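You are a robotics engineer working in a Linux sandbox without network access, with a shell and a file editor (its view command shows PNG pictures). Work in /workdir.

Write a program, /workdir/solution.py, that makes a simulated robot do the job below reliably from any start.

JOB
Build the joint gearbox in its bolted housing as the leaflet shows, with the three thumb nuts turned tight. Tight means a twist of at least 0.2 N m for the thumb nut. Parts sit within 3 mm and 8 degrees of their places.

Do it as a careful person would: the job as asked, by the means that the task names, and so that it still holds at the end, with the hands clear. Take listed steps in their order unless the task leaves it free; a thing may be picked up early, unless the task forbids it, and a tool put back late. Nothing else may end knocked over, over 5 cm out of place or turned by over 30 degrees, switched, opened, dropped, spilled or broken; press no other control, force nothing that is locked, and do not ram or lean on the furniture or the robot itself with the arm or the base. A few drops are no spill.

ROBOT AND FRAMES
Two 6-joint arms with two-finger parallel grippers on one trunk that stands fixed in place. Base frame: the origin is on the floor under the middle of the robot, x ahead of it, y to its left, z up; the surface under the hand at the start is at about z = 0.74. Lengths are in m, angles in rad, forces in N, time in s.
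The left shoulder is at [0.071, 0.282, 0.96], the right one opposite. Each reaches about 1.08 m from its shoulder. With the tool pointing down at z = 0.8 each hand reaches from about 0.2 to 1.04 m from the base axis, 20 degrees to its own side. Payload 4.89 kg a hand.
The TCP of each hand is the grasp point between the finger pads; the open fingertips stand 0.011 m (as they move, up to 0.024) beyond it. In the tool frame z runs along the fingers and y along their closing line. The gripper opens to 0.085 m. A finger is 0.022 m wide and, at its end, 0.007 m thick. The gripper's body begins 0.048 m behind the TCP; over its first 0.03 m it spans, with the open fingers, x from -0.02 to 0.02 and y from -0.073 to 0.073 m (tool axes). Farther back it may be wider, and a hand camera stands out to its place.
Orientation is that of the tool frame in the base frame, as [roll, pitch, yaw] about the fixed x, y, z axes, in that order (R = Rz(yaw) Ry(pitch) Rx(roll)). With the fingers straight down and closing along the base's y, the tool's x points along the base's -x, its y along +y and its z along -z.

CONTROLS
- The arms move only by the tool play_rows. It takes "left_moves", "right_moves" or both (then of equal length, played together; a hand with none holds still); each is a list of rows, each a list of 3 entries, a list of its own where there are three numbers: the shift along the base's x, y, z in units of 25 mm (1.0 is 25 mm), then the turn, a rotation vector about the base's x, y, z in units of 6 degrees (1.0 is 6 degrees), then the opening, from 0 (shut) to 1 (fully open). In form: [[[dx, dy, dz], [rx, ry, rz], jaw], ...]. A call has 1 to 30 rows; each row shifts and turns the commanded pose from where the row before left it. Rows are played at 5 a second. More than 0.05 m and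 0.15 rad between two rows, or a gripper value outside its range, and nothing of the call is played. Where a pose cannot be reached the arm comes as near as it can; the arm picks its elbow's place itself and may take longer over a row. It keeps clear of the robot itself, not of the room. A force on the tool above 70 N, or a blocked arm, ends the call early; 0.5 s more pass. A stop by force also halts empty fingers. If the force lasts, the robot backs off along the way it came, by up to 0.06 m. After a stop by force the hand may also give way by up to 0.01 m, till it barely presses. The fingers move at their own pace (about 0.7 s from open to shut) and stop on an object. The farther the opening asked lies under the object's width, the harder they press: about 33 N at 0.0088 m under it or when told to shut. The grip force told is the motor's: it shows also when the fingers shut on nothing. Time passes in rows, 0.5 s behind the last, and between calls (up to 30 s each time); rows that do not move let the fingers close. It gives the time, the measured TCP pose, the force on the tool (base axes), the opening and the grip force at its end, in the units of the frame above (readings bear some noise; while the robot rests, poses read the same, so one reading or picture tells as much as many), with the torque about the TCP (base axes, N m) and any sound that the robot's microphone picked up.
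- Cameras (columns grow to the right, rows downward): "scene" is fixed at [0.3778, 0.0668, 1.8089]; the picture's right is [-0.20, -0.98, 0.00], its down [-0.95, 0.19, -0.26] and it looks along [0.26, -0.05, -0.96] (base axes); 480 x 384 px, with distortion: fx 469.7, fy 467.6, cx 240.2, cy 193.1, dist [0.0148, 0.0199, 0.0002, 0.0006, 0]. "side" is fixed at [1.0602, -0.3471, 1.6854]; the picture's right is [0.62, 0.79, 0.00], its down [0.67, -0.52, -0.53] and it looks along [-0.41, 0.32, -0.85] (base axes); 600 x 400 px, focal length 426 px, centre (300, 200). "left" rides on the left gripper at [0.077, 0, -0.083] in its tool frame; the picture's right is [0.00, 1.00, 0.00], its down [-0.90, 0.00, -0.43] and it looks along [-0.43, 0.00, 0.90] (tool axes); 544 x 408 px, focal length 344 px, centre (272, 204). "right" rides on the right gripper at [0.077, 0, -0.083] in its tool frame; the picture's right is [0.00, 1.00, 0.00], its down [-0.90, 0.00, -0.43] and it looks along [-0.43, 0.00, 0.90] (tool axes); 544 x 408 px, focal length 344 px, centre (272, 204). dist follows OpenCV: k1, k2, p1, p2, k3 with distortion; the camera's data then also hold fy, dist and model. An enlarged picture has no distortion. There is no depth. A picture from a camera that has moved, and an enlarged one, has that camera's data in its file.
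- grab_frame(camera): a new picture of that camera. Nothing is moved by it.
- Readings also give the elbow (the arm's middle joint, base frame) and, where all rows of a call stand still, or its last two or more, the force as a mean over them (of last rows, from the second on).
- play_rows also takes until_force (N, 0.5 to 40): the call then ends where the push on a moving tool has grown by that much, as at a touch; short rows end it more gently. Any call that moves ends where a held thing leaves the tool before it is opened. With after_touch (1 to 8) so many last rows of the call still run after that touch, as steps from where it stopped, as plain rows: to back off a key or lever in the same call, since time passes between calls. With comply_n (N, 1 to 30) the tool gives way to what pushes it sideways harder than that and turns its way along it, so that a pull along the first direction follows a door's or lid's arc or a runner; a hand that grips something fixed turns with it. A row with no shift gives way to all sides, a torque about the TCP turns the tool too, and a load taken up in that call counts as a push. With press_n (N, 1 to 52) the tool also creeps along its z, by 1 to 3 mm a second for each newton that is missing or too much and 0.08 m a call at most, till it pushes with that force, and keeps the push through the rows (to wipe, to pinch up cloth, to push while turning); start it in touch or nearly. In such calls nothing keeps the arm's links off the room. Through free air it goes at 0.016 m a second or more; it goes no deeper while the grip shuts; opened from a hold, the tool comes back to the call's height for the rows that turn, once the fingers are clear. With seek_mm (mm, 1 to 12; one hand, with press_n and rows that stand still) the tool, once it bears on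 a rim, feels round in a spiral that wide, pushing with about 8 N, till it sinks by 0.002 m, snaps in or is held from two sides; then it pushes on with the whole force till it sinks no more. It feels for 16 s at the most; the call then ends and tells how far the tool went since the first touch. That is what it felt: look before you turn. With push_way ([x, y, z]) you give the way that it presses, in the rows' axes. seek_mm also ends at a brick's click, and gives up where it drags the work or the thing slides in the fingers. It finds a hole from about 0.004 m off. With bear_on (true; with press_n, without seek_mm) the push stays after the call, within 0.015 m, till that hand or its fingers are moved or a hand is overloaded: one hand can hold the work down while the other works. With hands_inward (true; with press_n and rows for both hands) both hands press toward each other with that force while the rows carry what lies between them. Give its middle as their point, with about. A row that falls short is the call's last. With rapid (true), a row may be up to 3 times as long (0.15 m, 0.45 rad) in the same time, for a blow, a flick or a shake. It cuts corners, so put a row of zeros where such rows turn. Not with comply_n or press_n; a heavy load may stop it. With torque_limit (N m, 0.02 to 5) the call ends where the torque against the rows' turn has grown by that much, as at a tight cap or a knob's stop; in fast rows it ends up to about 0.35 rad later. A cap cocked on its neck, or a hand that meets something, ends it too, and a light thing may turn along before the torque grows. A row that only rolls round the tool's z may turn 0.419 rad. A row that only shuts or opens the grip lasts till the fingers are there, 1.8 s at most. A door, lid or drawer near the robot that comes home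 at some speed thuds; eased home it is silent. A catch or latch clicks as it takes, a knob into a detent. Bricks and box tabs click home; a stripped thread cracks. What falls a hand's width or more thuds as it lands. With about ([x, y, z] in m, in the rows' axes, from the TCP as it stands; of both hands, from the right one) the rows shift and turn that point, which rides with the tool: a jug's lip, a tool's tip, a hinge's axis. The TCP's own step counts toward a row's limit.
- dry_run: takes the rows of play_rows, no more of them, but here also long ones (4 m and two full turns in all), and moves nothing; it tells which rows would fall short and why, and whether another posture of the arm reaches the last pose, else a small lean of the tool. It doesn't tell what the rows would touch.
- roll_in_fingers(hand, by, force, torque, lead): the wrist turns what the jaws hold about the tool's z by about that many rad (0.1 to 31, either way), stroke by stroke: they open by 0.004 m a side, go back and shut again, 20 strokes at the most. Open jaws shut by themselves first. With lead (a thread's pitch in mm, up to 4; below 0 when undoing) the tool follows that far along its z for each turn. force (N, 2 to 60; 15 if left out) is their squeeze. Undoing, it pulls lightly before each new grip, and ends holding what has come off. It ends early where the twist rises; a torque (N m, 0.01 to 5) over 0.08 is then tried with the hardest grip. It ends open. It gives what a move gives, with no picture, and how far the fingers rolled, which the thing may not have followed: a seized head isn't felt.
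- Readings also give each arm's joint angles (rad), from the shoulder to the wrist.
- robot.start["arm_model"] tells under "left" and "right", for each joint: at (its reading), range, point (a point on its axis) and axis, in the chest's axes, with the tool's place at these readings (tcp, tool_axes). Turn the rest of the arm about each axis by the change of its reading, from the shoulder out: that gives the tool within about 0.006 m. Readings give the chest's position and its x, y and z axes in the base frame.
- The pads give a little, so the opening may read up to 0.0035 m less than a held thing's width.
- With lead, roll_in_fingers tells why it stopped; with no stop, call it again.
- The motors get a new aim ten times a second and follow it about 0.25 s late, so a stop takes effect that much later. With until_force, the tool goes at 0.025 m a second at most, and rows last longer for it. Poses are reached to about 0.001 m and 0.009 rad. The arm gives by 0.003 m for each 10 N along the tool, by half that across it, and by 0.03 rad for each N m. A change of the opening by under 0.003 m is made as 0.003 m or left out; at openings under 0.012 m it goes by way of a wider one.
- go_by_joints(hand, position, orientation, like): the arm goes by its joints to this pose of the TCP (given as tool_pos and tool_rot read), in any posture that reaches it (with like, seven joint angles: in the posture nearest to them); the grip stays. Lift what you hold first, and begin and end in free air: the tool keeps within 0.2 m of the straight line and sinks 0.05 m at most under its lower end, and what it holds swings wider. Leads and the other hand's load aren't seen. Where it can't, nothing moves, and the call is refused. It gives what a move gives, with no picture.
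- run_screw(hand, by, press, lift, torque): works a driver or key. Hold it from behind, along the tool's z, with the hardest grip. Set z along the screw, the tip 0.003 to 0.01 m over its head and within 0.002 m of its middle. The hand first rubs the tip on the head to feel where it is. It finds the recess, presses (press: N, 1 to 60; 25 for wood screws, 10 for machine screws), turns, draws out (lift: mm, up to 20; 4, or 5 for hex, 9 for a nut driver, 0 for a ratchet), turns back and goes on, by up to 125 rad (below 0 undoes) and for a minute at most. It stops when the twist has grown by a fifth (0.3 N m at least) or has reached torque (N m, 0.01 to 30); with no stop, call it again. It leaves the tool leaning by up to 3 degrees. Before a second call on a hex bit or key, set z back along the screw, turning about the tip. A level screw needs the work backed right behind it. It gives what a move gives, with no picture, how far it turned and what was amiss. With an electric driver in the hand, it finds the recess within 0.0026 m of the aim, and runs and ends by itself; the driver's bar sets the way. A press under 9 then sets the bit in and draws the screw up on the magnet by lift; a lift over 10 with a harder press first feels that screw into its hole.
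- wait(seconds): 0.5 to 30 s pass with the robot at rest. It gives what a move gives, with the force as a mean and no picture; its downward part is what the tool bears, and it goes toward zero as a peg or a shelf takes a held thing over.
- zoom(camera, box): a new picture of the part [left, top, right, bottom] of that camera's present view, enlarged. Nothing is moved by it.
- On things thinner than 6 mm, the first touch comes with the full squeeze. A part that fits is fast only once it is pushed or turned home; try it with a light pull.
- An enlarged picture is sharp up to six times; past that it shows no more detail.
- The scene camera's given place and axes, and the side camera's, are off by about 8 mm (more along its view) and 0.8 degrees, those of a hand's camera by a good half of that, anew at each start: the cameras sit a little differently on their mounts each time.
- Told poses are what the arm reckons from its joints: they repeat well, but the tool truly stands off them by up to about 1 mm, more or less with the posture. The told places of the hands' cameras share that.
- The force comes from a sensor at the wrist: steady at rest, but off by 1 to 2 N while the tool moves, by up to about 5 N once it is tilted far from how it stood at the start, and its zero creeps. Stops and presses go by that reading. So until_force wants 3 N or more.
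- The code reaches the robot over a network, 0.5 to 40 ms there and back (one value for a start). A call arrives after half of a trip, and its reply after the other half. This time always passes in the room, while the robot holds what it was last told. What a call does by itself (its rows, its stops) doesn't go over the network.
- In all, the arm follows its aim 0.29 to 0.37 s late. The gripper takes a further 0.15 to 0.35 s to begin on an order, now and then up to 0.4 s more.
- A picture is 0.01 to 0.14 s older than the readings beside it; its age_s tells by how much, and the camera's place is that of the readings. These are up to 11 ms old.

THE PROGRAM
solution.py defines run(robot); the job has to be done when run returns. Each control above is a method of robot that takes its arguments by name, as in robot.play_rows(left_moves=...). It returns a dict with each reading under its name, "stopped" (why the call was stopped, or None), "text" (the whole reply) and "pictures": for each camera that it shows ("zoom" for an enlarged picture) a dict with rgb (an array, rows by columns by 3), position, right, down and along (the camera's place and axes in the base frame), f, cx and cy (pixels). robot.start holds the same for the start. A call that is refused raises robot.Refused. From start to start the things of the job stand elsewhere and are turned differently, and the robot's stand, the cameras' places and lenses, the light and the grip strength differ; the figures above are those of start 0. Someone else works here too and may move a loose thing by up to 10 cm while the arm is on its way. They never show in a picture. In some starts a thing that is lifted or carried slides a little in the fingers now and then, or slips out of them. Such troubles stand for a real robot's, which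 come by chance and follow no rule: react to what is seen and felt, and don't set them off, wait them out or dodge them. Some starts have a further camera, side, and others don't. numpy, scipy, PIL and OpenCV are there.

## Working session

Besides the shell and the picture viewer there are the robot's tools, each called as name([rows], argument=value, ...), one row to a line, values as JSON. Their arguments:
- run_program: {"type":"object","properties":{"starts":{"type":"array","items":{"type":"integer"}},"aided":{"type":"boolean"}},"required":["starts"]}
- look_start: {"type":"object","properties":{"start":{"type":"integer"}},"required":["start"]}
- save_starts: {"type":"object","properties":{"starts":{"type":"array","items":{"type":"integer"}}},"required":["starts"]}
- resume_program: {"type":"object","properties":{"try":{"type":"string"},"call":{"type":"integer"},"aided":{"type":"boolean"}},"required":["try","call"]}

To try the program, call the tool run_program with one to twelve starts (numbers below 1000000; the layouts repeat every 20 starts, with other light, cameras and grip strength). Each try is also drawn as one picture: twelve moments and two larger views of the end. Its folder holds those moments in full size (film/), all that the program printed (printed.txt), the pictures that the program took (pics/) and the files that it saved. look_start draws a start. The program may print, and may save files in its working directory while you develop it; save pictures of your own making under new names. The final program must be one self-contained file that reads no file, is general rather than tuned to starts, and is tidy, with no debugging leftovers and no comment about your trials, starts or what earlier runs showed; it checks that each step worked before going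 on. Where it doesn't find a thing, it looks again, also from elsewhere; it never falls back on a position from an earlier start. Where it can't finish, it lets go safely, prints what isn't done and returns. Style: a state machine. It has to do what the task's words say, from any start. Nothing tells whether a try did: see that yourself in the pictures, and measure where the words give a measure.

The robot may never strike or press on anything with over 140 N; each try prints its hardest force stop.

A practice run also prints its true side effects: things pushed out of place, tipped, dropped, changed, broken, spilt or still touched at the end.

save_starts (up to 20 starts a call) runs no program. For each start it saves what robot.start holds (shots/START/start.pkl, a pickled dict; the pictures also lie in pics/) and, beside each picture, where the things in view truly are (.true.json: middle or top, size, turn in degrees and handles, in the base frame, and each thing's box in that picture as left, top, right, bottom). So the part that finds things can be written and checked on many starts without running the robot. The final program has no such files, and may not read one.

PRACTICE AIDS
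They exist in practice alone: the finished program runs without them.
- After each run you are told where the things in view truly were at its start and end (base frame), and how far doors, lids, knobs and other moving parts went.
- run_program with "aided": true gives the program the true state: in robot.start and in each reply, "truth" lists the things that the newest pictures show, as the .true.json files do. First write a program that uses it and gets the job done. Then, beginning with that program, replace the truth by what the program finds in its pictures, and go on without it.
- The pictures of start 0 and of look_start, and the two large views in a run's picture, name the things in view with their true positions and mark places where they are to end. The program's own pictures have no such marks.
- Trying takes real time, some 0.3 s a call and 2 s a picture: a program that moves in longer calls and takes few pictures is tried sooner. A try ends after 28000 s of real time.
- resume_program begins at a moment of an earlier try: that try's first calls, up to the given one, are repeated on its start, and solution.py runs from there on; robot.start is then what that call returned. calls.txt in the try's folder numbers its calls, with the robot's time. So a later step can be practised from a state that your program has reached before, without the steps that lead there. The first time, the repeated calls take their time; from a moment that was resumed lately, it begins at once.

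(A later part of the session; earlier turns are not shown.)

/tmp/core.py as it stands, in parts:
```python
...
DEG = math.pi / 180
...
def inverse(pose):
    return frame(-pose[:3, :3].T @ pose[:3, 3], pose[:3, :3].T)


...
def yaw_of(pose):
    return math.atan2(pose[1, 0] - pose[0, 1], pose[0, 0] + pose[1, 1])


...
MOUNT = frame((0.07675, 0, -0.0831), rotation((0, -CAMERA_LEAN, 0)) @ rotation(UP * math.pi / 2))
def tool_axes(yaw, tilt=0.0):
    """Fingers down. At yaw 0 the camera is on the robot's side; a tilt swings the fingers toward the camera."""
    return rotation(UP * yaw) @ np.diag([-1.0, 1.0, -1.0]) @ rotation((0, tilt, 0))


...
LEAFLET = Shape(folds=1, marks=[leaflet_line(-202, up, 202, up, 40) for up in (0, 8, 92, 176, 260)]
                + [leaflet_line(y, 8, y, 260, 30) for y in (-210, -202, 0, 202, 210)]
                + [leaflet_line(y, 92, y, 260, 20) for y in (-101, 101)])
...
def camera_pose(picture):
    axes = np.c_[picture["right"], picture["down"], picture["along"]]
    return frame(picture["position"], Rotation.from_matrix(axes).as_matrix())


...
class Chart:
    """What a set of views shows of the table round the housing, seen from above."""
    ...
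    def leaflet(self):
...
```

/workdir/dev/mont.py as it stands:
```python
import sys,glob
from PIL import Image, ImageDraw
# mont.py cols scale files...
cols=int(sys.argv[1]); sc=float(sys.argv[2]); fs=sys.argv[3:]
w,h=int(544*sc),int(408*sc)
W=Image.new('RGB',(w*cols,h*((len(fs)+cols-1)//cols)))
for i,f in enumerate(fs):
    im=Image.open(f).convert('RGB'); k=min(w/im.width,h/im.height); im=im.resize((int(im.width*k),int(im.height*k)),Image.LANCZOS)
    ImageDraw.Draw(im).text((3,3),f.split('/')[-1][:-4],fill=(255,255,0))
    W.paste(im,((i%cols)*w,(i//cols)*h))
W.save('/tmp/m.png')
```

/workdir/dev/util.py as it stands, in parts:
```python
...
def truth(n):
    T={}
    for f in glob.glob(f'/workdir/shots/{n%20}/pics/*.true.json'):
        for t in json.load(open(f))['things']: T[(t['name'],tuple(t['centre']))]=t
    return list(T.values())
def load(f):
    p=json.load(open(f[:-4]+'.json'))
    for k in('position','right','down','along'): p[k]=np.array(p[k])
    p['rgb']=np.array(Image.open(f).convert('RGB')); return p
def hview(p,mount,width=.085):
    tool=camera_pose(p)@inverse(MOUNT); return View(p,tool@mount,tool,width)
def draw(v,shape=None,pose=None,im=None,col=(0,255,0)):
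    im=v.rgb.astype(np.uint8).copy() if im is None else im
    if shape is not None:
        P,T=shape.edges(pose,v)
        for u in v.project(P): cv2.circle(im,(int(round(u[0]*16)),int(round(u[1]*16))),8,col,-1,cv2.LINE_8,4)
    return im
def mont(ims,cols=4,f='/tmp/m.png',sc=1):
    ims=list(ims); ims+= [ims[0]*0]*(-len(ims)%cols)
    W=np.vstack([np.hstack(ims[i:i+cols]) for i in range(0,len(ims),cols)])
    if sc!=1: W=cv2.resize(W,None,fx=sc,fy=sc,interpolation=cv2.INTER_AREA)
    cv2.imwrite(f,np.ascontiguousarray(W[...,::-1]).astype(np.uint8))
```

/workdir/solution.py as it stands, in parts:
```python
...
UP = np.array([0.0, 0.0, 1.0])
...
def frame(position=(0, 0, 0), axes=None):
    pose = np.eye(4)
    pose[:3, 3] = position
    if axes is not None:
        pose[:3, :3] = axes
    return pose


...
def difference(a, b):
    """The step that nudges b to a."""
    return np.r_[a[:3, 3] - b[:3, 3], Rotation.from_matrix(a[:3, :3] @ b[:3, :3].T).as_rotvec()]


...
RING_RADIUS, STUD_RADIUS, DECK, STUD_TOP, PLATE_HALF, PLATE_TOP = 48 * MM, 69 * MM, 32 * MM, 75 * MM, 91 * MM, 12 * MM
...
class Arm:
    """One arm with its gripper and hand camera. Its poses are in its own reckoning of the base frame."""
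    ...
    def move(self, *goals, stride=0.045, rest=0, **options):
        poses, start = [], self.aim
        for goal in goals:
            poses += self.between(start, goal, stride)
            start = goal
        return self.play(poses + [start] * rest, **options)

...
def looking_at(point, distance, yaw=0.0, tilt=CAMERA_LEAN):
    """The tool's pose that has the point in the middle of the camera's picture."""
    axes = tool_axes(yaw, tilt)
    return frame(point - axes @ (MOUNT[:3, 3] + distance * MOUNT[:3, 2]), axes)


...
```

```bash
cd /workdir && cat src/50_housing.py src/60_parts.py dev/collect.py dev/util.py
```

```text
# ---------------------------------------------------------------- the housing, and each hand camera's true mount

NOMINAL_TABLE = 0.74


def spot_housing(views):
    """Places where a dark disc of the housing's size lies on lighter ground, the likeliest first."""
    step = 5 * MM
    xs, ys = np.arange(0.2, 1.15, step), np.arange(-0.6, 0.6, step)
    cells = grid(xs, ys, [NOMINAL_TABLE + DECK]).reshape(len(xs), len(ys), 3)
    total = np.zeros(cells.shape[:2])
    for view in views:
        light = cv2.GaussianBlur(np.log(view.colour(cells).mean(2) + 10), (0, 0), 0.7)
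        light[~view.shows(cells)] = np.nan

        def around(radius):
            return np.array([ndimage.shift(light, np.round(polar(-radius / step, a)[:2]), order=0, cval=np.nan)
                             for a in np.arange(20) * 18 * DEG])

        inner, rim, outer = around(0.028), around(0.071), around(0.103)
        level = np.median(np.nan_to_num(np.r_[inner, rim]), axis=0)
        contrast = np.minimum(outer - level, 0.5) - np.minimum(np.abs(rim - level) + np.abs(inner - level), 0.5)
        total += np.maximum(np.nan_to_num(contrast).mean(0), 0) ** 2
    peaks = np.argwhere((total == ndimage.maximum_filter(total, 21)) & (total > 0.02))
    return [cells[i, j] - UP * DECK for i, j in sorted(peaks, key=lambda peak: -total[tuple(peak)])]


def fit_housing(view, guess, reach, turned):
    """Fits the empty housing in one view, with no trust in the camera's pose. Gives the pose and its support."""
    shifts = grid(steps(reach, 2 * MM), steps(reach, 2 * MM), steps(16 * MM, 4 * MM))
    pose, _ = search([view], HOUSING, [guess], shifts, 2 * MM, not turned)
    if turned:
        near = grid(steps(3 * MM, 1.5 * MM), steps(3 * MM, 1.5 * MM), steps(6 * MM, 3 * MM))
        pose, _ = search([view], HOUSING, spins(pose, np.arange(0, 40, 2) * DEG), near, 1.2 * MM)
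        arrow = np.array([(x * MM, 0, DECK) for x in range(61, 75)])
        pose = max(spins(pose, np.arange(9) * 40 * DEG), key=lambda p: np.median(view.colour(apply(p, arrow))))
    near = grid(steps(2.1 * MM, 0.7 * MM), steps(2.1 * MM, 0.7 * MM), steps(4 * MM, MM))
    pose, _ = search([view], HOUSING, spins(pose, steps(1.5 * DEG, 0.75 * DEG)), near, 0.6 * MM)
    return refine(view, HOUSING, pose, FREE, np.array([1.5, 1, 0.7, 0.5, 0.4, 0.3]) * MM)


def solve_mount(sightings, housing):
    """The camera's mount and the housing's pose that agree best with all sightings, and the misfit left."""
    def poses(x):
        return MOUNT @ frame(x[:3], rotation(x[3:6])), upright(x[6:9], x[9])

    def misfits(x):
        mount, pose = poses(x)
        return np.concatenate([(across * (seen - apply(inverse(tool @ mount) @ pose, points))).sum(1)
                               for tool, points, across, seen in sightings])

    x = np.r_[np.zeros(6), housing[:3, 3], yaw_of(housing)]
    prior = np.r_[np.zeros(6), housing[:2, 3], NOMINAL_TABLE, x[9]]
    stiffness = np.diag(100 / np.square([0.005] * 3 + [0.008] * 3 + [1, 1, 0.001, 1]))
    for scale in np.array([3, 2, 1, 0.5, 0.3, 0.3, 0.3]) * MM:
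        misfit = misfits(x)
        jacobian = np.array([(misfit - misfits(x + step)) / 1e-6 for step in np.eye(10) * 1e-6]).T
        weighted = jacobian.T * robust_weights(misfit, scale)
        x = x + np.linalg.solve(weighted @ jacobian + stiffness, weighted @ misfit + stiffness @ (prior - x))
    return *poses(x), float(np.median(np.abs(misfits(x))))


def sighting(view, pose):
    """The housing's edges as this view shows them, in the camera's own frame."""
    points, tangents = HOUSING.edges(pose, view)
    across, seen, found = find_edges(view, points, tangents, 0.3 * MM)
    return (view.tool, apply(inverse(pose), points[found]), across[found] @ view.camera[:3, :3],
            apply(inverse(view.camera), seen[found]))


# ---------------------------------------------------------------- the parts, in the leaflet's order

class Kind:
    """A kind of part.

    seats: (radius, degrees from the arrow, height of the foot) in the housing; entry: how far above its seat it first
    meets anything; grip: (width, height of the fingertips); bulk: (radius, height) cylinders that hold it;
    face: (colour, height, inner radius, outer radius) of what shows from above. All in mm.
    """

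    def __init__(self, name, shape, seats, entry, grip, bulk, face):
        self.name, self.shape = name, shape
        self.seats = [frame(polar(radius * MM, angle * DEG, z * MM)) for radius, angle, z in seats]
        self.entry = entry * MM
        self.width, self.tips = np.array(grip) * MM
        self.bulk = np.array(bulk) * MM
        self.radius = self.bulk[:, 0].max()
        self.colour, self.face = face[0], np.array(face[1:]) * MM


STUDS = (60, 180, 300)
RING_PIN = Kind("ring pin", PIN, [(48, 40 * k, 17) for k in range(9)], 15, (12, 24), [(6, 40)], ("steel", 40, 0, 4))
THUMB_NUT = Kind("thumb nut", NUT, [(69, a, 66) for a in STUDS], 9, (26.4, 2.5), [(13.5, 12)], ("red", 11, 5, 12))
KINDS = [
    RING_PIN,
    Kind("cam", CAM, [(3, 0, 32)], 32, (25, 7), [(12.5, 20)], ("gold", 17, 7, 11)),
    Kind("lobed disc", DISC, [(3, 0, 32)], 32, (34, 10.5), [(45, 9), (17, 19)], ("orange", 8, 32, 39)),
    Kind("output flange", FLANGE, [(0, 0, 34)], 24, (32, 32), [(33, 24), (16, 48)], ("steel", 24, 0, 30)),
    Kind("spacer", SPACER, [(69, a, 32) for a in STUDS], 43, (18, 14), [(9, 28)], ("black", 24, 0, 7.5)),
    Kind("gearbox cover", COVER, [(0, 0, 60)], 22, (48, 7.5), [(80, 6), (24, 17)], ("blue", 6, 26, 53)),
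    THUMB_NUT,
]


class Thing:
    """One part and where it was last seen."""

    def __init__(self, kind, pose):
        self.kind, self.pose = kind, pose

    @property
    def place(self):
        return self.pose[:3, 3]


# ---------------------------------------------------------------- finding things on the table

def colour_maps(view, table):
    """For each of the parts' colours, where the picture has it; judged against the table at the given points."""
    light = np.log(cv2.GaussianBlur(view.rgb, (0, 0), 0.8) + 6)
    tints = np.dstack([light[..., 0] - light[..., 1], light[..., 2] - light[..., 1], light[..., 1]])
    ground = sample(tints, view.project(table[view.shows(table)]))
    warmth = ground[:, 0] - ground[:, 1]
    ground = ground[(warmth > np.percentile(warmth, 40)) & (warmth < np.percentile(warmth, 85))]
    red, blue, bright = np.moveaxis(tints - np.median(ground, 0), 2, 0)
    grey = np.clip((blue - red - 0.12) / 0.08, 0, 1) * (blue - red < 0.55)
    maps = {"red": (red > 0.6) & (blue > -0.22), "orange": (red > 0.36) & (blue < -0.28),
            "gold": (red < 0.33) & (red > -0.05) & (blue < -0.33), "blue": (red < -0.33) & (blue > 0.42),
            "black": (np.abs(red + 0.05) < 0.25) & (np.abs(blue - 0.12) < 0.25) & (bright < -0.55),
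            "steel": grey * (bright > -0.7), "cream": np.clip(bright / 0.1, 0, 1) * (np.abs(blue - red - 0.13) < 0.06)}
    return {name: np.asarray(mask, np.float32) for name, mask in maps.items()}


def ring_mean(image, inner, outer):
    reach = steps(math.ceil(outer), 1)
    distance = np.hypot(*np.meshgrid(reach, reach))
    kernel = ((distance >= inner) & (distance <= outer)).astype(np.float32)
    return cv2.filter2D(image, -1, kernel / kernel.sum(), borderType=cv2.BORDER_CONSTANT)


class Chart:
    """What a set of views shows of the table round the housing, seen from above."""
    STEP = 1.5 * MM

    def __init__(self, views, housing):
        self.views, self.origin = views, housing[:3, 3]
        xs, ys = np.arange(-0.3, 0.44, self.STEP), np.arange(-0.66, 0.66, self.STEP)
        self.cells = self.origin + grid(xs, ys).reshape(len(xs), len(ys), 3)
        table = self.origin + grid(np.arange(-0.22, 0.4, 0.01), np.arange(-0.6, 0.6, 0.01))
        self.maps = [colour_maps(view, table) for view in views]

    def likeness(self, colour, height, inner, outer, margin=None):
        """How much each cell is the middle of a ring of the colour, with none of it beyond the margin."""
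        cells = self.cells + UP * height
        total, weight = np.zeros((2, *cells.shape[:2]), np.float32)
        for view, maps in zip(self.views, self.maps):
            shown = np.kron(view.shows(cells[::3, ::3]), np.ones((3, 3), np.float32))[:len(cells), :cells.shape[1]]
            mask = sample(maps[colour], view.project(cells)) * shown
            seen = ring_mean(shown, inner / self.STEP, outer / self.STEP)
            score = ring_mean(mask, inner / self.STEP, outer / self.STEP) / np.maximum(seen, 0.3)
            if margin:
                score -= 0.8 * ring_mean(mask, margin / self.STEP, margin / self.STEP + 2)
            total += score * seen ** 4
            weight += seen ** 4
        return total / np.maximum(weight, 0.3)

    def peaks(self, score, least, spacing):
        score = cv2.GaussianBlur(score, (0, 0), 0.7)
        found = []
        while score.max() > least and len(found) < 30:
            best = np.unravel_index(score.argmax(), score.shape)
            found.append((self.cells[best], float(score[best])))
            score[np.linalg.norm(self.cells - self.cells[best], axis=2) < spacing] = 0
        return found

    def spots(self, kind, room):
        """Where parts of this kind seem to stand, with how sure that is; the surest first."""
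        score = self.likeness(kind.colour, *kind.face, margin=kind.radius + 3 * MM)
        score[~room.is_table(self.cells, kind.face[2] / 2)] = 0
        return self.peaks(score, 0.3, 1.8 * kind.radius)

    def rack(self):
        found = self.peaks(self.likeness("cream", 16 * MM, 0, 52 * MM, 80 * MM), 0.15, 0.1)[:3]
        fits = [search(self.views, RACK, spins(upright(place), np.arange(0, 90, 3) * DEG),
                       grid(steps(0.02, 2.5 * MM), steps(0.02, 2.5 * MM)), 1.8 * MM) for place, _ in found]
        pose, score = max(fits, key=lambda fit: fit[1], default=(None, 0.0))
        return pose if score > 0.5 else None

    def leaflet(self):
        views = [view for view in self.views if view.shows(self.origin + grid([0.22], steps(0.2, 0.05))).any()]
        guess = upright(self.origin + (0.2, 0, 4 * MM))
        pose, _ = search(views, LEAFLET, spins(guess, steps(18, 2) * DEG),
                         grid(steps(0.06, 5 * MM), steps(0.14, 7 * MM)), 4 * MM)
        pose, score = search(views, LEAFLET, spins(pose, steps(2, 0.5) * DEG),
                             grid(steps(6 * MM, 2 * MM), steps(8 * MM, 2 * MM)), 1.5 * MM)
        return pose, score


# ---------------------------------------------------------------- keeping clear

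def hand_balls(width):
    """Rows of place and radius that cover the hand, in the tool's frame."""
    balls = []
    for low, high in finger_boxes(width):
        counts = np.ceil((high - low) / (4 * MM, 4 * MM, 20 * MM)).astype(int) + 1
        balls += [(*point, 0) for point in grid(*map(np.linspace, low, high, counts))]
    body = [(0, y, z, 21) for y in (-50, -25, 0, 25, 50) for z in (-65, -85)]
    body += [(0, 0, z, 43) for z in range(-110, -241, -26)] + [(0, 0, -250, 62)]
    body += [(-38, y, z, 18) for y in (-8, 8) for z in (-98, -114)] + [(85, 0, -100, 24), (58, 0, -112, 14)]
    return np.vstack([balls, np.array(body) * MM])


class Room:
    """What stands on the table, as far as the hands must keep clear of it."""

    def __init__(self, housing):
        self.housing, self.rack, self.leaflet = housing, None, None
        self.loose, self.built, self.tall = [], [], []

    def is_table(self, points, margin):
        """Whether the points lie beside the housing and the leaflet."""
        free = np.abs(apply(inverse(self.housing), points)[..., :2]).max(-1) > PLATE_HALF + margin
        local = apply(inverse(self.leaflet), points)
        return free & ((local[..., 0] < -margin) | (np.abs(local[..., 1]) > LEAFLET_HALF + margin))

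    def posts(self, without):
        posts = [(*self.housing[:2, 3], 81 * MM, DECK), (*self.housing[:2, 3], 6 * MM, 64 * MM)]
        posts += [(*apply(self.housing, polar(STUD_RADIUS, a * DEG))[:2], 3 * MM, STUD_TOP) for a in STUDS]
        posts += [(*apply(self.housing, polar(109 * MM, a * DEG))[:2], 7 * MM, 19 * MM) for a in range(45, 360, 90)]
        for thing in self.loose + self.built:
            if thing is not without:
                foot = thing.place[2] - self.housing[2, 3]
                posts += [(*thing.place[:2], radius, foot + height) for radius, height in thing.kind.bulk]
        return np.array(posts + self.tall)

    def clearance(self, tool, balls, without=None):
        """The least gap between the balls and anything that stands on the table."""
        def gap(aside, above):
            outside = np.hypot(np.maximum(aside, 0), np.maximum(above, 0))
            return outside + np.minimum(np.maximum(aside, above), 0)

        points, posts = apply(tool, balls[:, :3]), self.posts(without)
        posts = posts[np.linalg.norm(posts[:, :2] - tool[:2, 3], axis=1) < 0.2 + posts[:, 2]]
        height = points[:, 2] - self.housing[2, 3]
        gaps = gap(np.linalg.norm(points[:, None, :2] - posts[:, :2], axis=2) - posts[:, 2],
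                   height[:, None] - posts[:, 3]).min(1, initial=1.0)
        for pose, half, top in ((self.housing, PLATE_HALF, PLATE_TOP), (self.rack, 56 * MM, 16 * MM)):
            if pose is not None:
                local = np.abs(apply(inverse(pose), points)[:, :2]) - half
                gaps = np.minimum(gaps, gap(gap(local[:, 0], local[:, 1]), height - top))
        if self.leaflet is not None:
            x, y, z = apply(inverse(self.leaflet), points).T
            sine, cosine = math.sin(LEAFLET_SLOPE), math.cos(LEAFLET_SLOPE)
            face = gap(z * cosine - x * sine, z - LEAFLET_LENGTH * sine)
            gaps = np.minimum(gaps, gap(np.abs(y) - LEAFLET_HALF, face) - 3 * MM)
        return float((gaps - balls[:, 3]).min())


import pickle, time
def run(robot):
    np.set_printoptions(precision=2,suppress=True,linewidth=150)
    readings=dict(robot.start); arms=[Arm(robot,n,readings) for n in('left','right')]
    views=[a.view(robot.start['pictures'][a.name]) for a in arms]+[View(p,camera_pose(p)) for n,p in robot.start['pictures'].items() if n not in('left','right')]
    H=spot_housing(views)[0]; out={'H':H}
    park=lambda a:frame(H+(-0.1,a.side*0.45,0.36),tool_axes(0))
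    arms[1].move(park(arms[1]))
    for a in arms:
        housing=upright(H); S=[]; out[a.name]={'cal':[],'survey':[],'near':[]}
        a.move(frame(np.r_[H[:2],a.aim[2,3]],tool_axes(0)))
        for i,(d,yaw,tilt) in enumerate([(.32,0,0.2),(.23,0,0),(.23,-1.3,0),(.23,1.3,0),(.23,0,0.45),(.25,0,-0.3)]):
            a.move(looking_at(housing[:3,3]+UP*DECK,d,yaw,tilt),rest=2)
            v=a.look_at(hull(housing,0.12 if i==0 else 0.088,DECK,DECK))
            pose,s=fit_housing(v,housing,0.05 if i==0 else 0.016,i==0)
            if s>0.3:
                S.append(sighting(v,pose)); a.mount,housing,e=solve_mount(S,pose if i==0 else housing)
            out['e']=e
        out[a.name].update(mount=a.mount,housing=housing,S=S)
        print(a.name,len(S),(inverse(MOUNT)@a.mount)[:3,3]*1000,housing[:3,3]*1000,round(yaw_of(housing)/DEG,2),round(e*1000,3))
        H=housing[:3,3]
        for dx,dy in ((-.09,.1),(.12,.1),(.12,.34),(-.09,.34)):
            R=tool_axes(0,0.35); a.move(frame(H+(dx,dy*a.side,.37)-R@MOUNT[:3,3],R),rest=2)
            p=robot.grab_frame(camera=a.name)['pictures'][a.name]; a.view(p); out[a.name]['survey'].append(p)
        a.move(park(a))
    out['truth']=robot.start.get('truth')
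    pickle.dump(out,open('survey.pkl','wb'))
import sys,json,glob,pickle,time,os
import numpy as np
from PIL import Image
np.set_printoptions(precision=2,suppress=True,linewidth=170)
os.system('cat /workdir/src/* > /tmp/core.py'); sys.path.insert(0,'/tmp')
from core import *
def truth(n):
    T={}
    for f in glob.glob(f'/workdir/shots/{n%20}/pics/*.true.json'):
        for t in json.load(open(f))['things']: T[(t['name'],tuple(t['centre']))]=t
    return list(T.values())
def load(f):
    p=json.load(open(f[:-4]+'.json'))
    for k in('position','right','down','along'): p[k]=np.array(p[k])
    p['rgb']=np.array(Image.open(f).convert('RGB')); return p
def hview(p,mount,width=.085):
    tool=camera_pose(p)@inverse(MOUNT); return View(p,tool@mount,tool,width)
def draw(v,shape=None,pose=None,im=None,col=(0,255,0)):
    im=v.rgb.astype(np.uint8).copy() if im is None else im
    if shape is not None:
        P,T=shape.edges(pose,v)
        for u in v.project(P): cv2.circle(im,(int(round(u[0]*16)),int(round(u[1]*16))),8,col,-1,cv2.LINE_8,4)
    return im
def mont(ims,cols=4,f='/tmp/m.png',sc=1):
    ims=list(ims); ims+= [ims[0]*0]*(-len(ims)%cols)
    W=np.vstack([np.hstack(ims[i:i+cols]) for i in range(0,len(ims),cols)])
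    if sc!=1: W=cv2.resize(W,None,fx=sc,fy=sc,interpolation=cv2.INTER_AREA)
    cv2.imwrite(f,np.ascontiguousarray(W[...,::-1]).astype(np.uint8))
```

View /workdir/start0/pics/000_side.png

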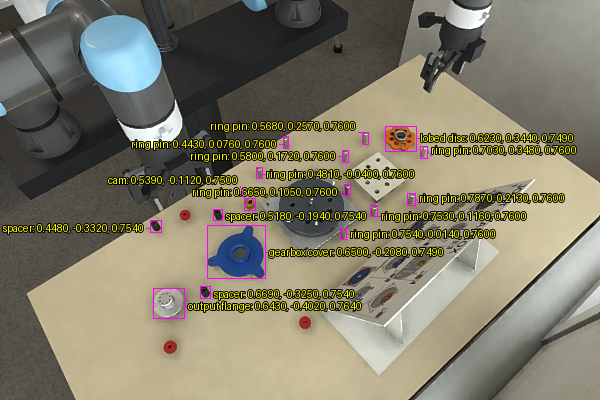

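```bash
cd /workdir && ls runs/007_start0 runs/007_start0/pics runs/004_start0/pics shots/0/pics; python3 - <<'E'
import sys; sys.path.insert(0,'dev')
from util import *
for t in truth(0): print({k:v for k,v in t.items() if k!='box'})
E
```

```text
runs/004_start0/pics:
000_left.json
000_left.png
000_right.json
000_right.png
000_scene.json
000_scene.png
000_side.json
000_side.png
003_zoom.json
003_zoom.png
006_zoom.json
006_zoom.png
008_zoom.json
008_zoom.png
010_zoom.json
010_zoom.png
013_zoom.json
013_zoom.png
015_zoom.json
015_zoom.png
017_zoom.json
017_zoom.png
020_zoom.json
020_zoom.png
022_zoom.json
022_zoom.png
024_zoom.json
024_zoom.png
027_zoom.json
027_zoom.png
029_zoom.json
029_zoom.png
034_zoom.json
034_zoom.png
039_zoom.json
039_zoom.png
041_zoom.json
041_zoom.png

runs/007_start0:
calls.txt
film
film.png
pics
printed.txt
solution.py
survey.pkl

runs/007_start0/pics:
000_left.json
000_left.png
000_right.json
000_right.png
000_scene.json
000_scene.png
000_side.json
000_side.png
005_zoom.json
005_zoom.png
007_zoom.json
007_zoom.png
010_zoom.json
010_zoom.png
013_zoom.json
013_zoom.png
015_zoom.json
015_zoom.png
018_zoom.json
018_zoom.png
020_left.json
020_left.png
022_left.json
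022_left.png
025_left.json
025_left.png
027_left.json
027_left.png
032_zoom.json
032_zoom.png
034_zoom.json
034_zoom.png
037_zoom.json
037_zoom.png
040_zoom.json
040_zoom.png
042_zoom.json
042_zoom.png
045_zoom.json
045_zoom.png
047_right.json
047_right.png
049_right.json
049_right.png
052_right.json
052_right.png
054_right.json
054_right.png

shots/0/pics:
000_left.json
000_left.png
000_left.true.json
000_right.json
000_right.png
000_right.true.json
000_scene.json
000_scene.png
000_scene.true.json
000_side.json
000_side.png
000_side.true.json
{'name': 'ring pin', 'centre': [0.787, 0.213, 0.76], 'size': [0.012, 0.012, 0.04], 'yaw': 29.0, 'tilt': 0, 'foot_top_z': [0.74, 0.779]}
{'name': 'ring pin', 'centre': [0.568, 0.257, 0.76], 'size': [0.012, 0.012, 0.04], 'yaw': -90.0, 'tilt': 0, 'foot_top_z': [0.74, 0.779]}
{'name': 'ring pin', 'centre': [0.481, -0.04, 0.76], 'size': [0.012, 0.012, 0.04], 'yaw': 114.0, 'tilt': 0, 'foot_top_z': [0.74, 0.779]}
{'name': 'ring pin', 'centre': [0.443, 0.076, 0.76], 'size': [0.012, 0.012, 0.04], 'yaw': 147.0, 'tilt': 0, 'foot_top_z': [0.74, 0.779]}
{'name': 'ring pin', 'centre': [0.665, 0.105, 0.76], 'size': [0.012, 0.012, 0.04], 'yaw': -1.0, 'tilt': 0, 'foot_top_z': [0.74, 0.779]}
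{'name': 'ring pin', 'centre': [0.753, 0.116, 0.76], 'size': [0.012, 0.012, 0.04], 'yaw': 57.0, 'tilt': 0, 'foot_top_z': [0.74, 0.779]}
{'name': 'ring pin', 'centre': [0.754, 0.014, 0.76], 'size': [0.012, 0.012, 0.04], 'yaw': 117.0, 'tilt': 0, 'foot_top_z': [0.74, 0.779]}
{'name': 'ring pin', 'centre': [0.58, 0.172, 0.76], 'size': [0.012, 0.012, 0.04], 'yaw': -147.0, 'tilt': 0, 'foot_top_z': [0.74, 0.779]}
{'name': 'ring pin', 'centre': [0.703, 0.348, 0.76], 'size': [0.012, 0.012, 0.04], 'yaw': -87.0, 'tilt': 0, 'foot_top_z': [0.74, 0.779]}
{'name': 'cam', 'centre': [0.539, -0.112, 0.75], 'size': [0.025, 0.025, 0.02], 'yaw': -124.0, 'tilt': 0, 'foot_top_z': [0.74, 0.76]}
{'name': 'lobed disc', 'centre': [0.623, 0.344, 0.749], 'size': [0.084, 0.084, 0.019], 'yaw': 177.0, 'tilt': 0, 'foot_top_z': [0.74, 0.759]}
{'name': 'output flange', 'centre': [0.643, -0.402, 0.764], 'size': [0.066, 0.066, 0.048], 'yaw': -98.0, 'tilt': 0, 'foot_top_z': [0.74, 0.788]}
{'name': 'gearbox cover', 'centre': [0.65, -0.208, 0.749], 'size': [0.136, 0.141, 0.017], 'yaw': -172.0, 'tilt': 0, 'foot_top_z': [0.74, 0.757]}
{'name': 'spacer', 'centre': [0.518, -0.194, 0.754], 'size': [0.018, 0.017, 0.028], 'yaw': 18.0, 'tilt': 0, 'foot_top_z': [0.74, 0.768]}
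{'name': 'spacer', 'centre': [0.448, -0.332, 0.754], 'size': [0.018, 0.017, 0.028], 'yaw': -4.0, 'tilt': 0, 'foot_top_z': [0.74, 0.768]}
{'name': 'spacer', 'centre': [0.669, -0.325, 0.754], 'size': [0.018, 0.017, 0.028], 'yaw': -123.0, 'tilt': 0, 'foot_top_z': [0.74, 0.768]}
```

```bash
cd /workdir && python3 dev/mont.py 4 0.75 runs/007_start0/pics/02[0257]_left.png runs/007_start0/pics/04[79]_right.png runs/007_start0/pics/05[24]_right.png && cp /tmp/m.png /tmp/m1.png && python3 dev/mont.py 5 0.6 runs/004_start0/pics/*zoom.png; cat runs/007_start0/calls.txt | head -20 | cut -c1-200
```

```text
1 2.1 s play_rows
2 4.6 s play_rows
3 6.0 s play_rows
4 6.1 s zoom
5 8.4 s play_rows
6 8.4 s zoom
7 11.8 s play_rows
8 11.8 s zoom
9 17.0 s play_rows
10 17.0 s zoom
11 20.6 s play_rows
12 20.6 s zoom
13 23.2 s play_rows
14 23.2 s zoom
15 25.6 s play_rows
16 25.6 s grab_frame
17 27.4 s play_rows
18 27.4 s grab_frame
19 29.8 s play_rows
20 29.8 s grab_frame
```

View /tmp/m1.png

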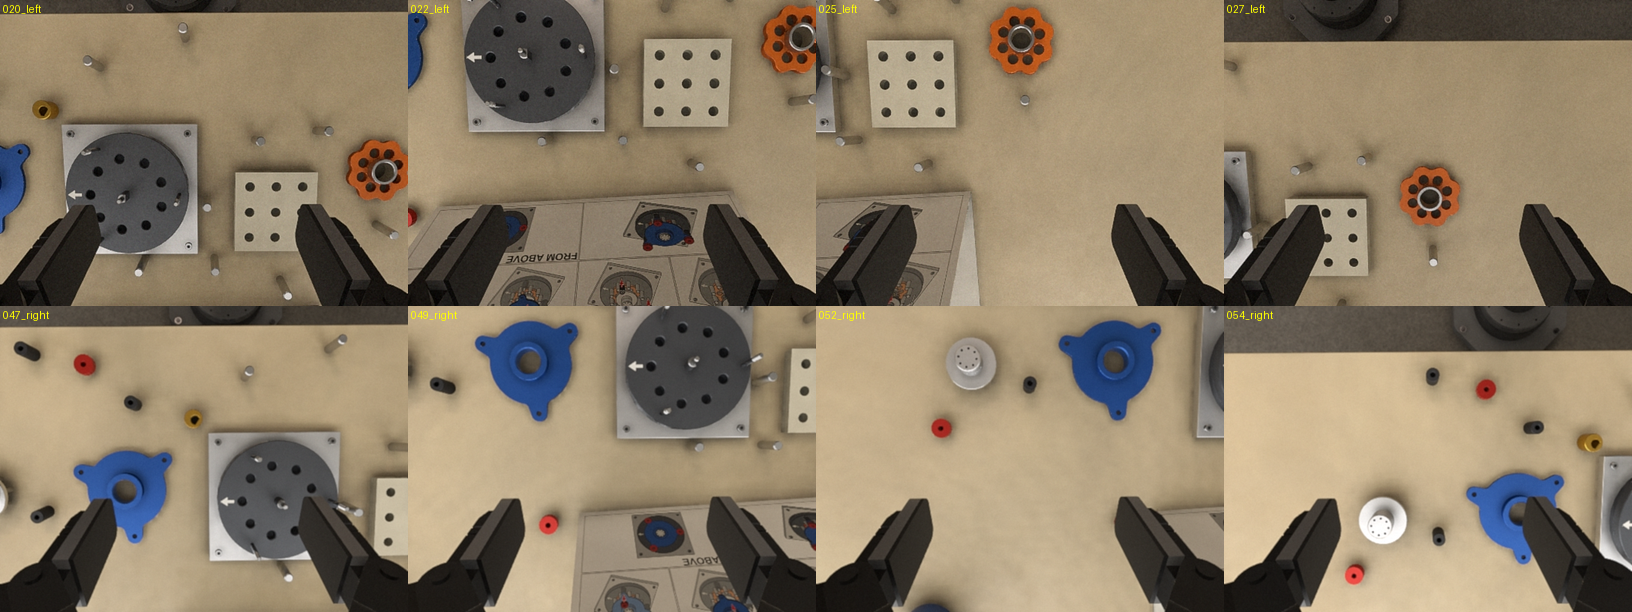

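View /tmp/m.png

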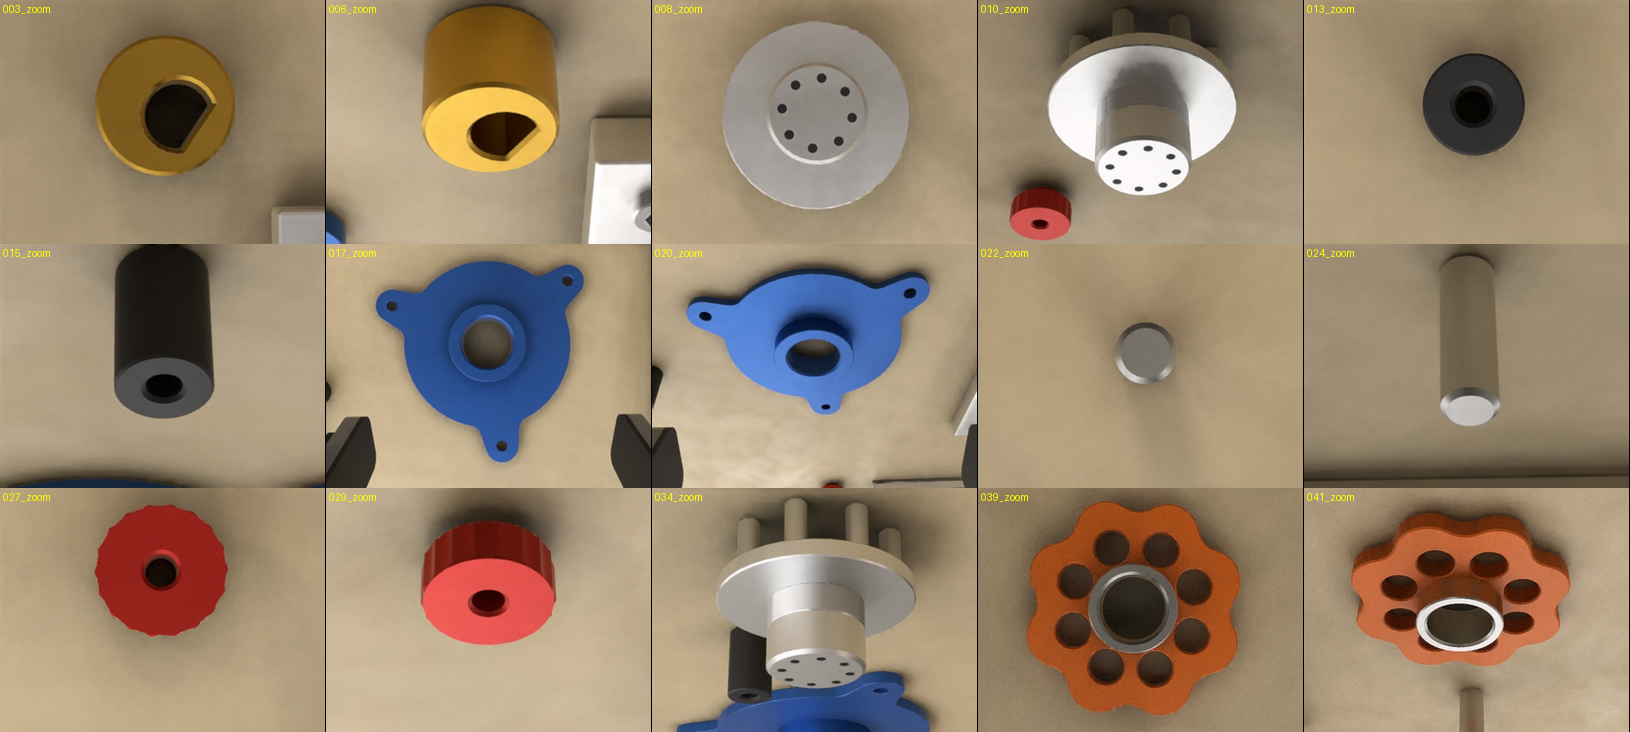

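```bash
cd /workdir && cat > /tmp/t1.py <<'E'
import sys; sys.path.insert(0,'/workdir/dev')
from util import *
ims=[]
for n in (0,12,9):
    D=pickle.load(open(f'/workdir/runs/007_start{n}/survey.pkl','rb'))
    views=[hview(p,D[a]['mount']) for a in('left','right') for p in D[a]['survey']]
    C=Chart(views,D['left']['housing']); L,s=C.leaflet(); print(n,(L[:3,3]-C.origin)*1000,yaw_of(L)/DEG,s)
    for i in (1,2,5,6): ims.append(draw(views[i],LEAFLET,L))
mont(ims,4,sc=0.8)
E
python3 /tmp/t1.py; python3 dev/mont.py 3 1 shots/0/pics/000_scene.png shots/12/pics/000_scene.png shots/9/pics/000_scene.png >/dev/null; cp /tmp/m.png /tmp/m1.png; python3 /tmp/t1.py >/dev/null
```

```text
0 [192.  -2.   4.] 2.9999999999999996 0.9668754997637021
12 [203. -11.   4.] -2.0 0.8026801459162489
9 [219. -27.   4.] 0.5 1.29315772297102
```

View /tmp/m.png

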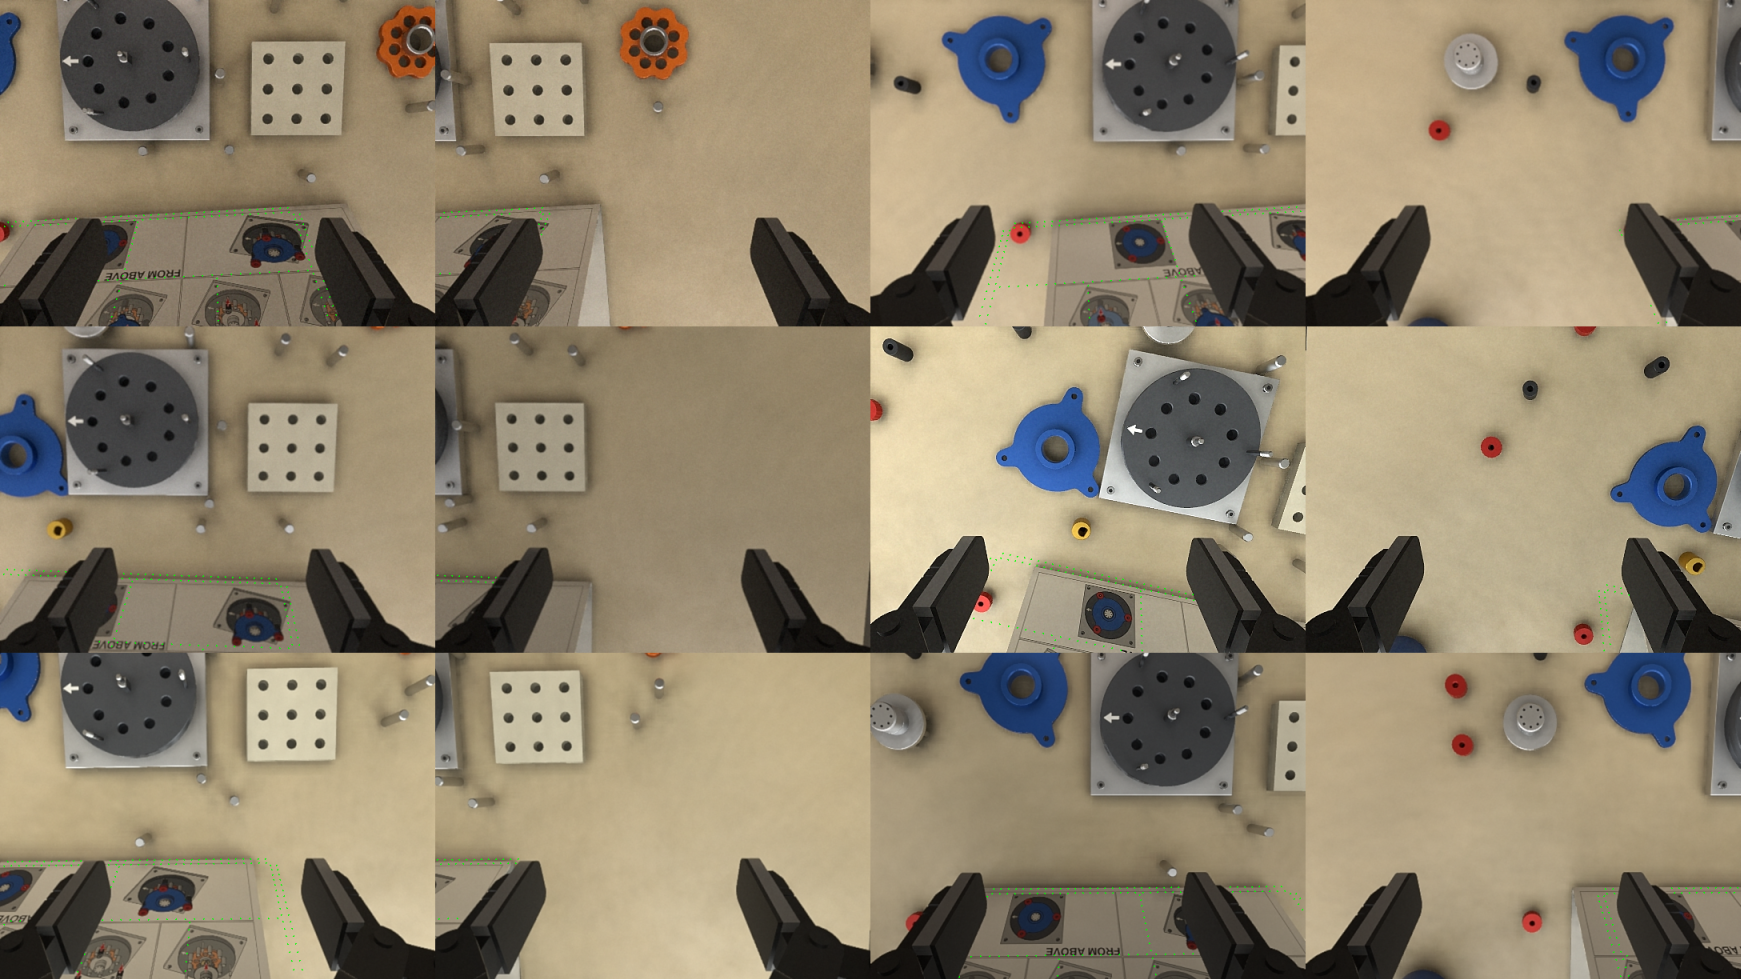

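View /tmp/m1.png

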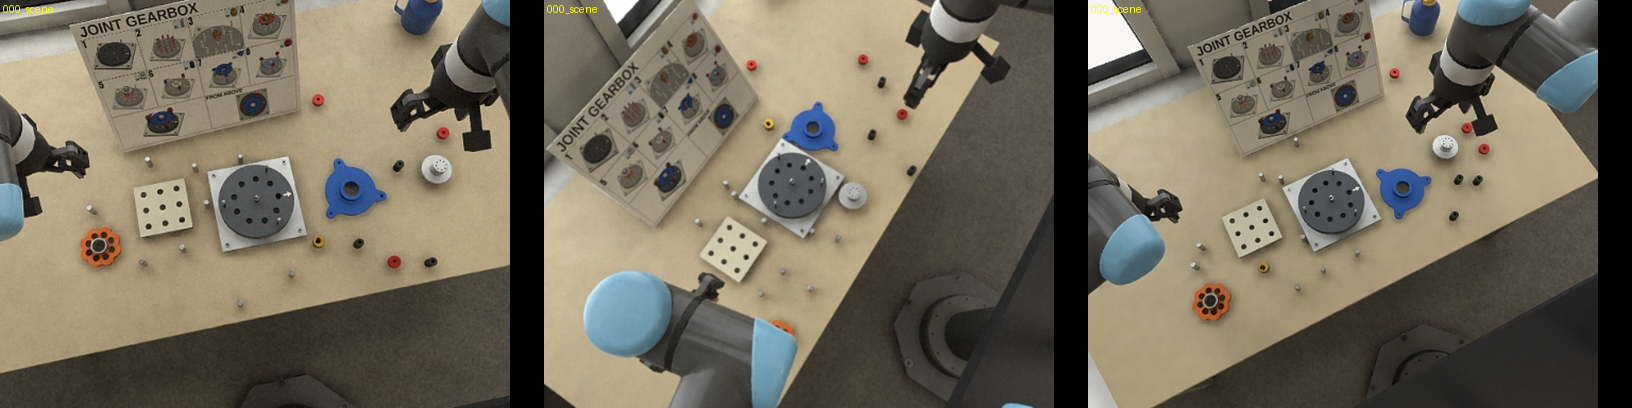

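```bash
cd /workdir && cat runs/007_start12/printed.txt; cat runs/007_start12/calls.txt | tr '\n' ';'; python3 - <<'E'
import sys; sys.path.insert(0,'/workdir/dev')
from util import *
for f in sorted(glob.glob('/workdir/runs/007_start12/pics/0[1-9]*.png')):
    p=load(f); t=camera_pose(p)@inverse(MOUNT); y=yaw_of(t[:3,:3]@tool_axes(0))
    print(f[-14:],t[:3,3]*1000,round(y,3),Rotation.from_matrix(tool_axes(y).T@t[:3,:3]).as_rotvec())
E
```

```text
left 6 [ 2.39 -4.39 -4.49] [700.76  50.61 740.37] -90.34 0.144
right 6 [0.43 1.56 1.66] [700.74  50.21 740.6 ] -90.43 0.132
1 2.5 s play_rows;2 4.9 s play_rows;3 6.3 s play_rows;4 6.3 s zoom;5 8.8 s play_rows;6 8.8 s zoom;7 12.3 s play_rows;8 12.3 s zoom;9 17.5 s play_rows;10 17.5 s zoom;11 20.9 s play_rows;12 20.9 s zoom;13 23.4 s play_rows;14 23.4 s zoom;15 25.8 s play_rows;16 25.8 s grab_frame;17 27.5 s play_rows;18 27.5 s grab_frame;19 29.8 s play_rows;20 29.8 s grab_frame;21 31.8 s play_rows;22 31.8 s grab_frame;23 33.3 s play_rows;24 37.0 s play_rows;25 39.5 s play_rows;26 39.5 s zoom;27 41.5 s play_rows;28 41.5 s zoom;29 44.9 s play_rows;30 44.9 s zoom;31 50.2 s play_rows;32 50.2 s zoom;33 53.1 s play_rows;34 53.1 s zoom;35 55.9 s play_rows;36 55.9 s zoom;37 58.2 s play_rows;38 58.2 s grab_frame;39 59.8 s play_rows;40 59.8 s grab_frame;41 62.1 s play_rows;42 62.1 s grab_frame;43 64.2 s play_rows;44 64.2 s grab_frame;45 65.6 s play_rows;s/010_zoom.png [698.34  70.57 896.5 ] -1.298 [ 0. -0. -0.]
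s/013_zoom.png [695.14  30.23 896.84] 1.297 [-0. -0.  0.]
s/015_zoom.png [734.64  52.16 893.49] -0.003 [ 0.    0.45 -0.  ]
s/018_zoom.png [629.23  52.69 899.18] -0.003 [-0.  -0.3  0. ]
s/020_left.png [ 654.38  152.85 1006.5 ] -0.002 [ 0.    0.35 -0.  ]
s/022_left.png [ 797.29  152.95 1005.64] -0.001 [0.   0.35 0.  ]
s/025_left.png [ 796.81  392.87 1006.21] -0.001 [0.   0.35 0.  ]
s/027_left.png [ 587.05  392.96 1006.02] -0.001 [0.   0.35 0.  ]
s/032_zoom.png [682.71  50.79 986.11] -0.001 [-0.   0.2  0. ]
s/034_zoom.png [675.21  51.69 897.06] -0.0 [-0. -0. -0.]
s/037_zoom.png [692.93  72.88 897.21] -1.301 [ 0. -0.  0.]
s/040_zoom.png [694.31  28.66 896.64] 1.296 [-0. -0. -0.]
s/042_zoom.png [727.22  46.45 893.79] 0.183 [ 0.    0.38 -0.  ]
s/045_zoom.png [622.26  45.71 898.93] 0.158 [ 0.12 -0.35 -0.  ]
/047_right.png [ 647.3   -54.03 1005.23] 0.183 [ 0.02  0.28 -0.  ]
/049_right.png [ 771.48  -55.05 1005.02] 0.183 [ 0.02  0.28 -0.  ]
/052_right.png [ 771.6  -295.01 1004.98] 0.183 [0.02 0.28 0.  ]
/054_right.png [ 561.78 -295.14 1004.92] 0.183 [0.02 0.28 0.  ]
```

```bash
cd /workdir && cat > dev/exp1.py <<'E'
def run(robot):
    np.set_printoptions(precision=3,suppress=True,linewidth=150)
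    readings=dict(robot.start); arms=[Arm(robot,n,readings) for n in('left','right')]
    H=np.array([.7007,.0504,.7404])
    park=lambda a:frame(H+(-0.1,a.side*0.45,0.36),tool_axes(0))
    arms[0].move(park(arms[0])); a=arms[1]
    a.move(frame(np.r_[H[:2],a.aim[2,3]],tool_axes(0)))
    for i,(d,yaw,tilt) in enumerate([(.32,0,0.2),(.23,0,0),(.23,-1.3,0),(.23,1.3,0),(.23,0,0.45),(.25,0,-0.3),(.23,1.3,0),(.23,0,0.45),(.23,1.3,0),(.23,0,0.45)]):
        s=a.move(looking_at(H+UP*DECK,d,yaw,tilt),rest=2)
        e=difference(a.pose,a.aim); print(i,s,e)
        if np.abs(e[3:]).max()>0.02: print(readings['text']); a.aim=a.pose
E
cat src/[1-5]* dev/exp1.py > solution.py
```

```text
(no output)
```

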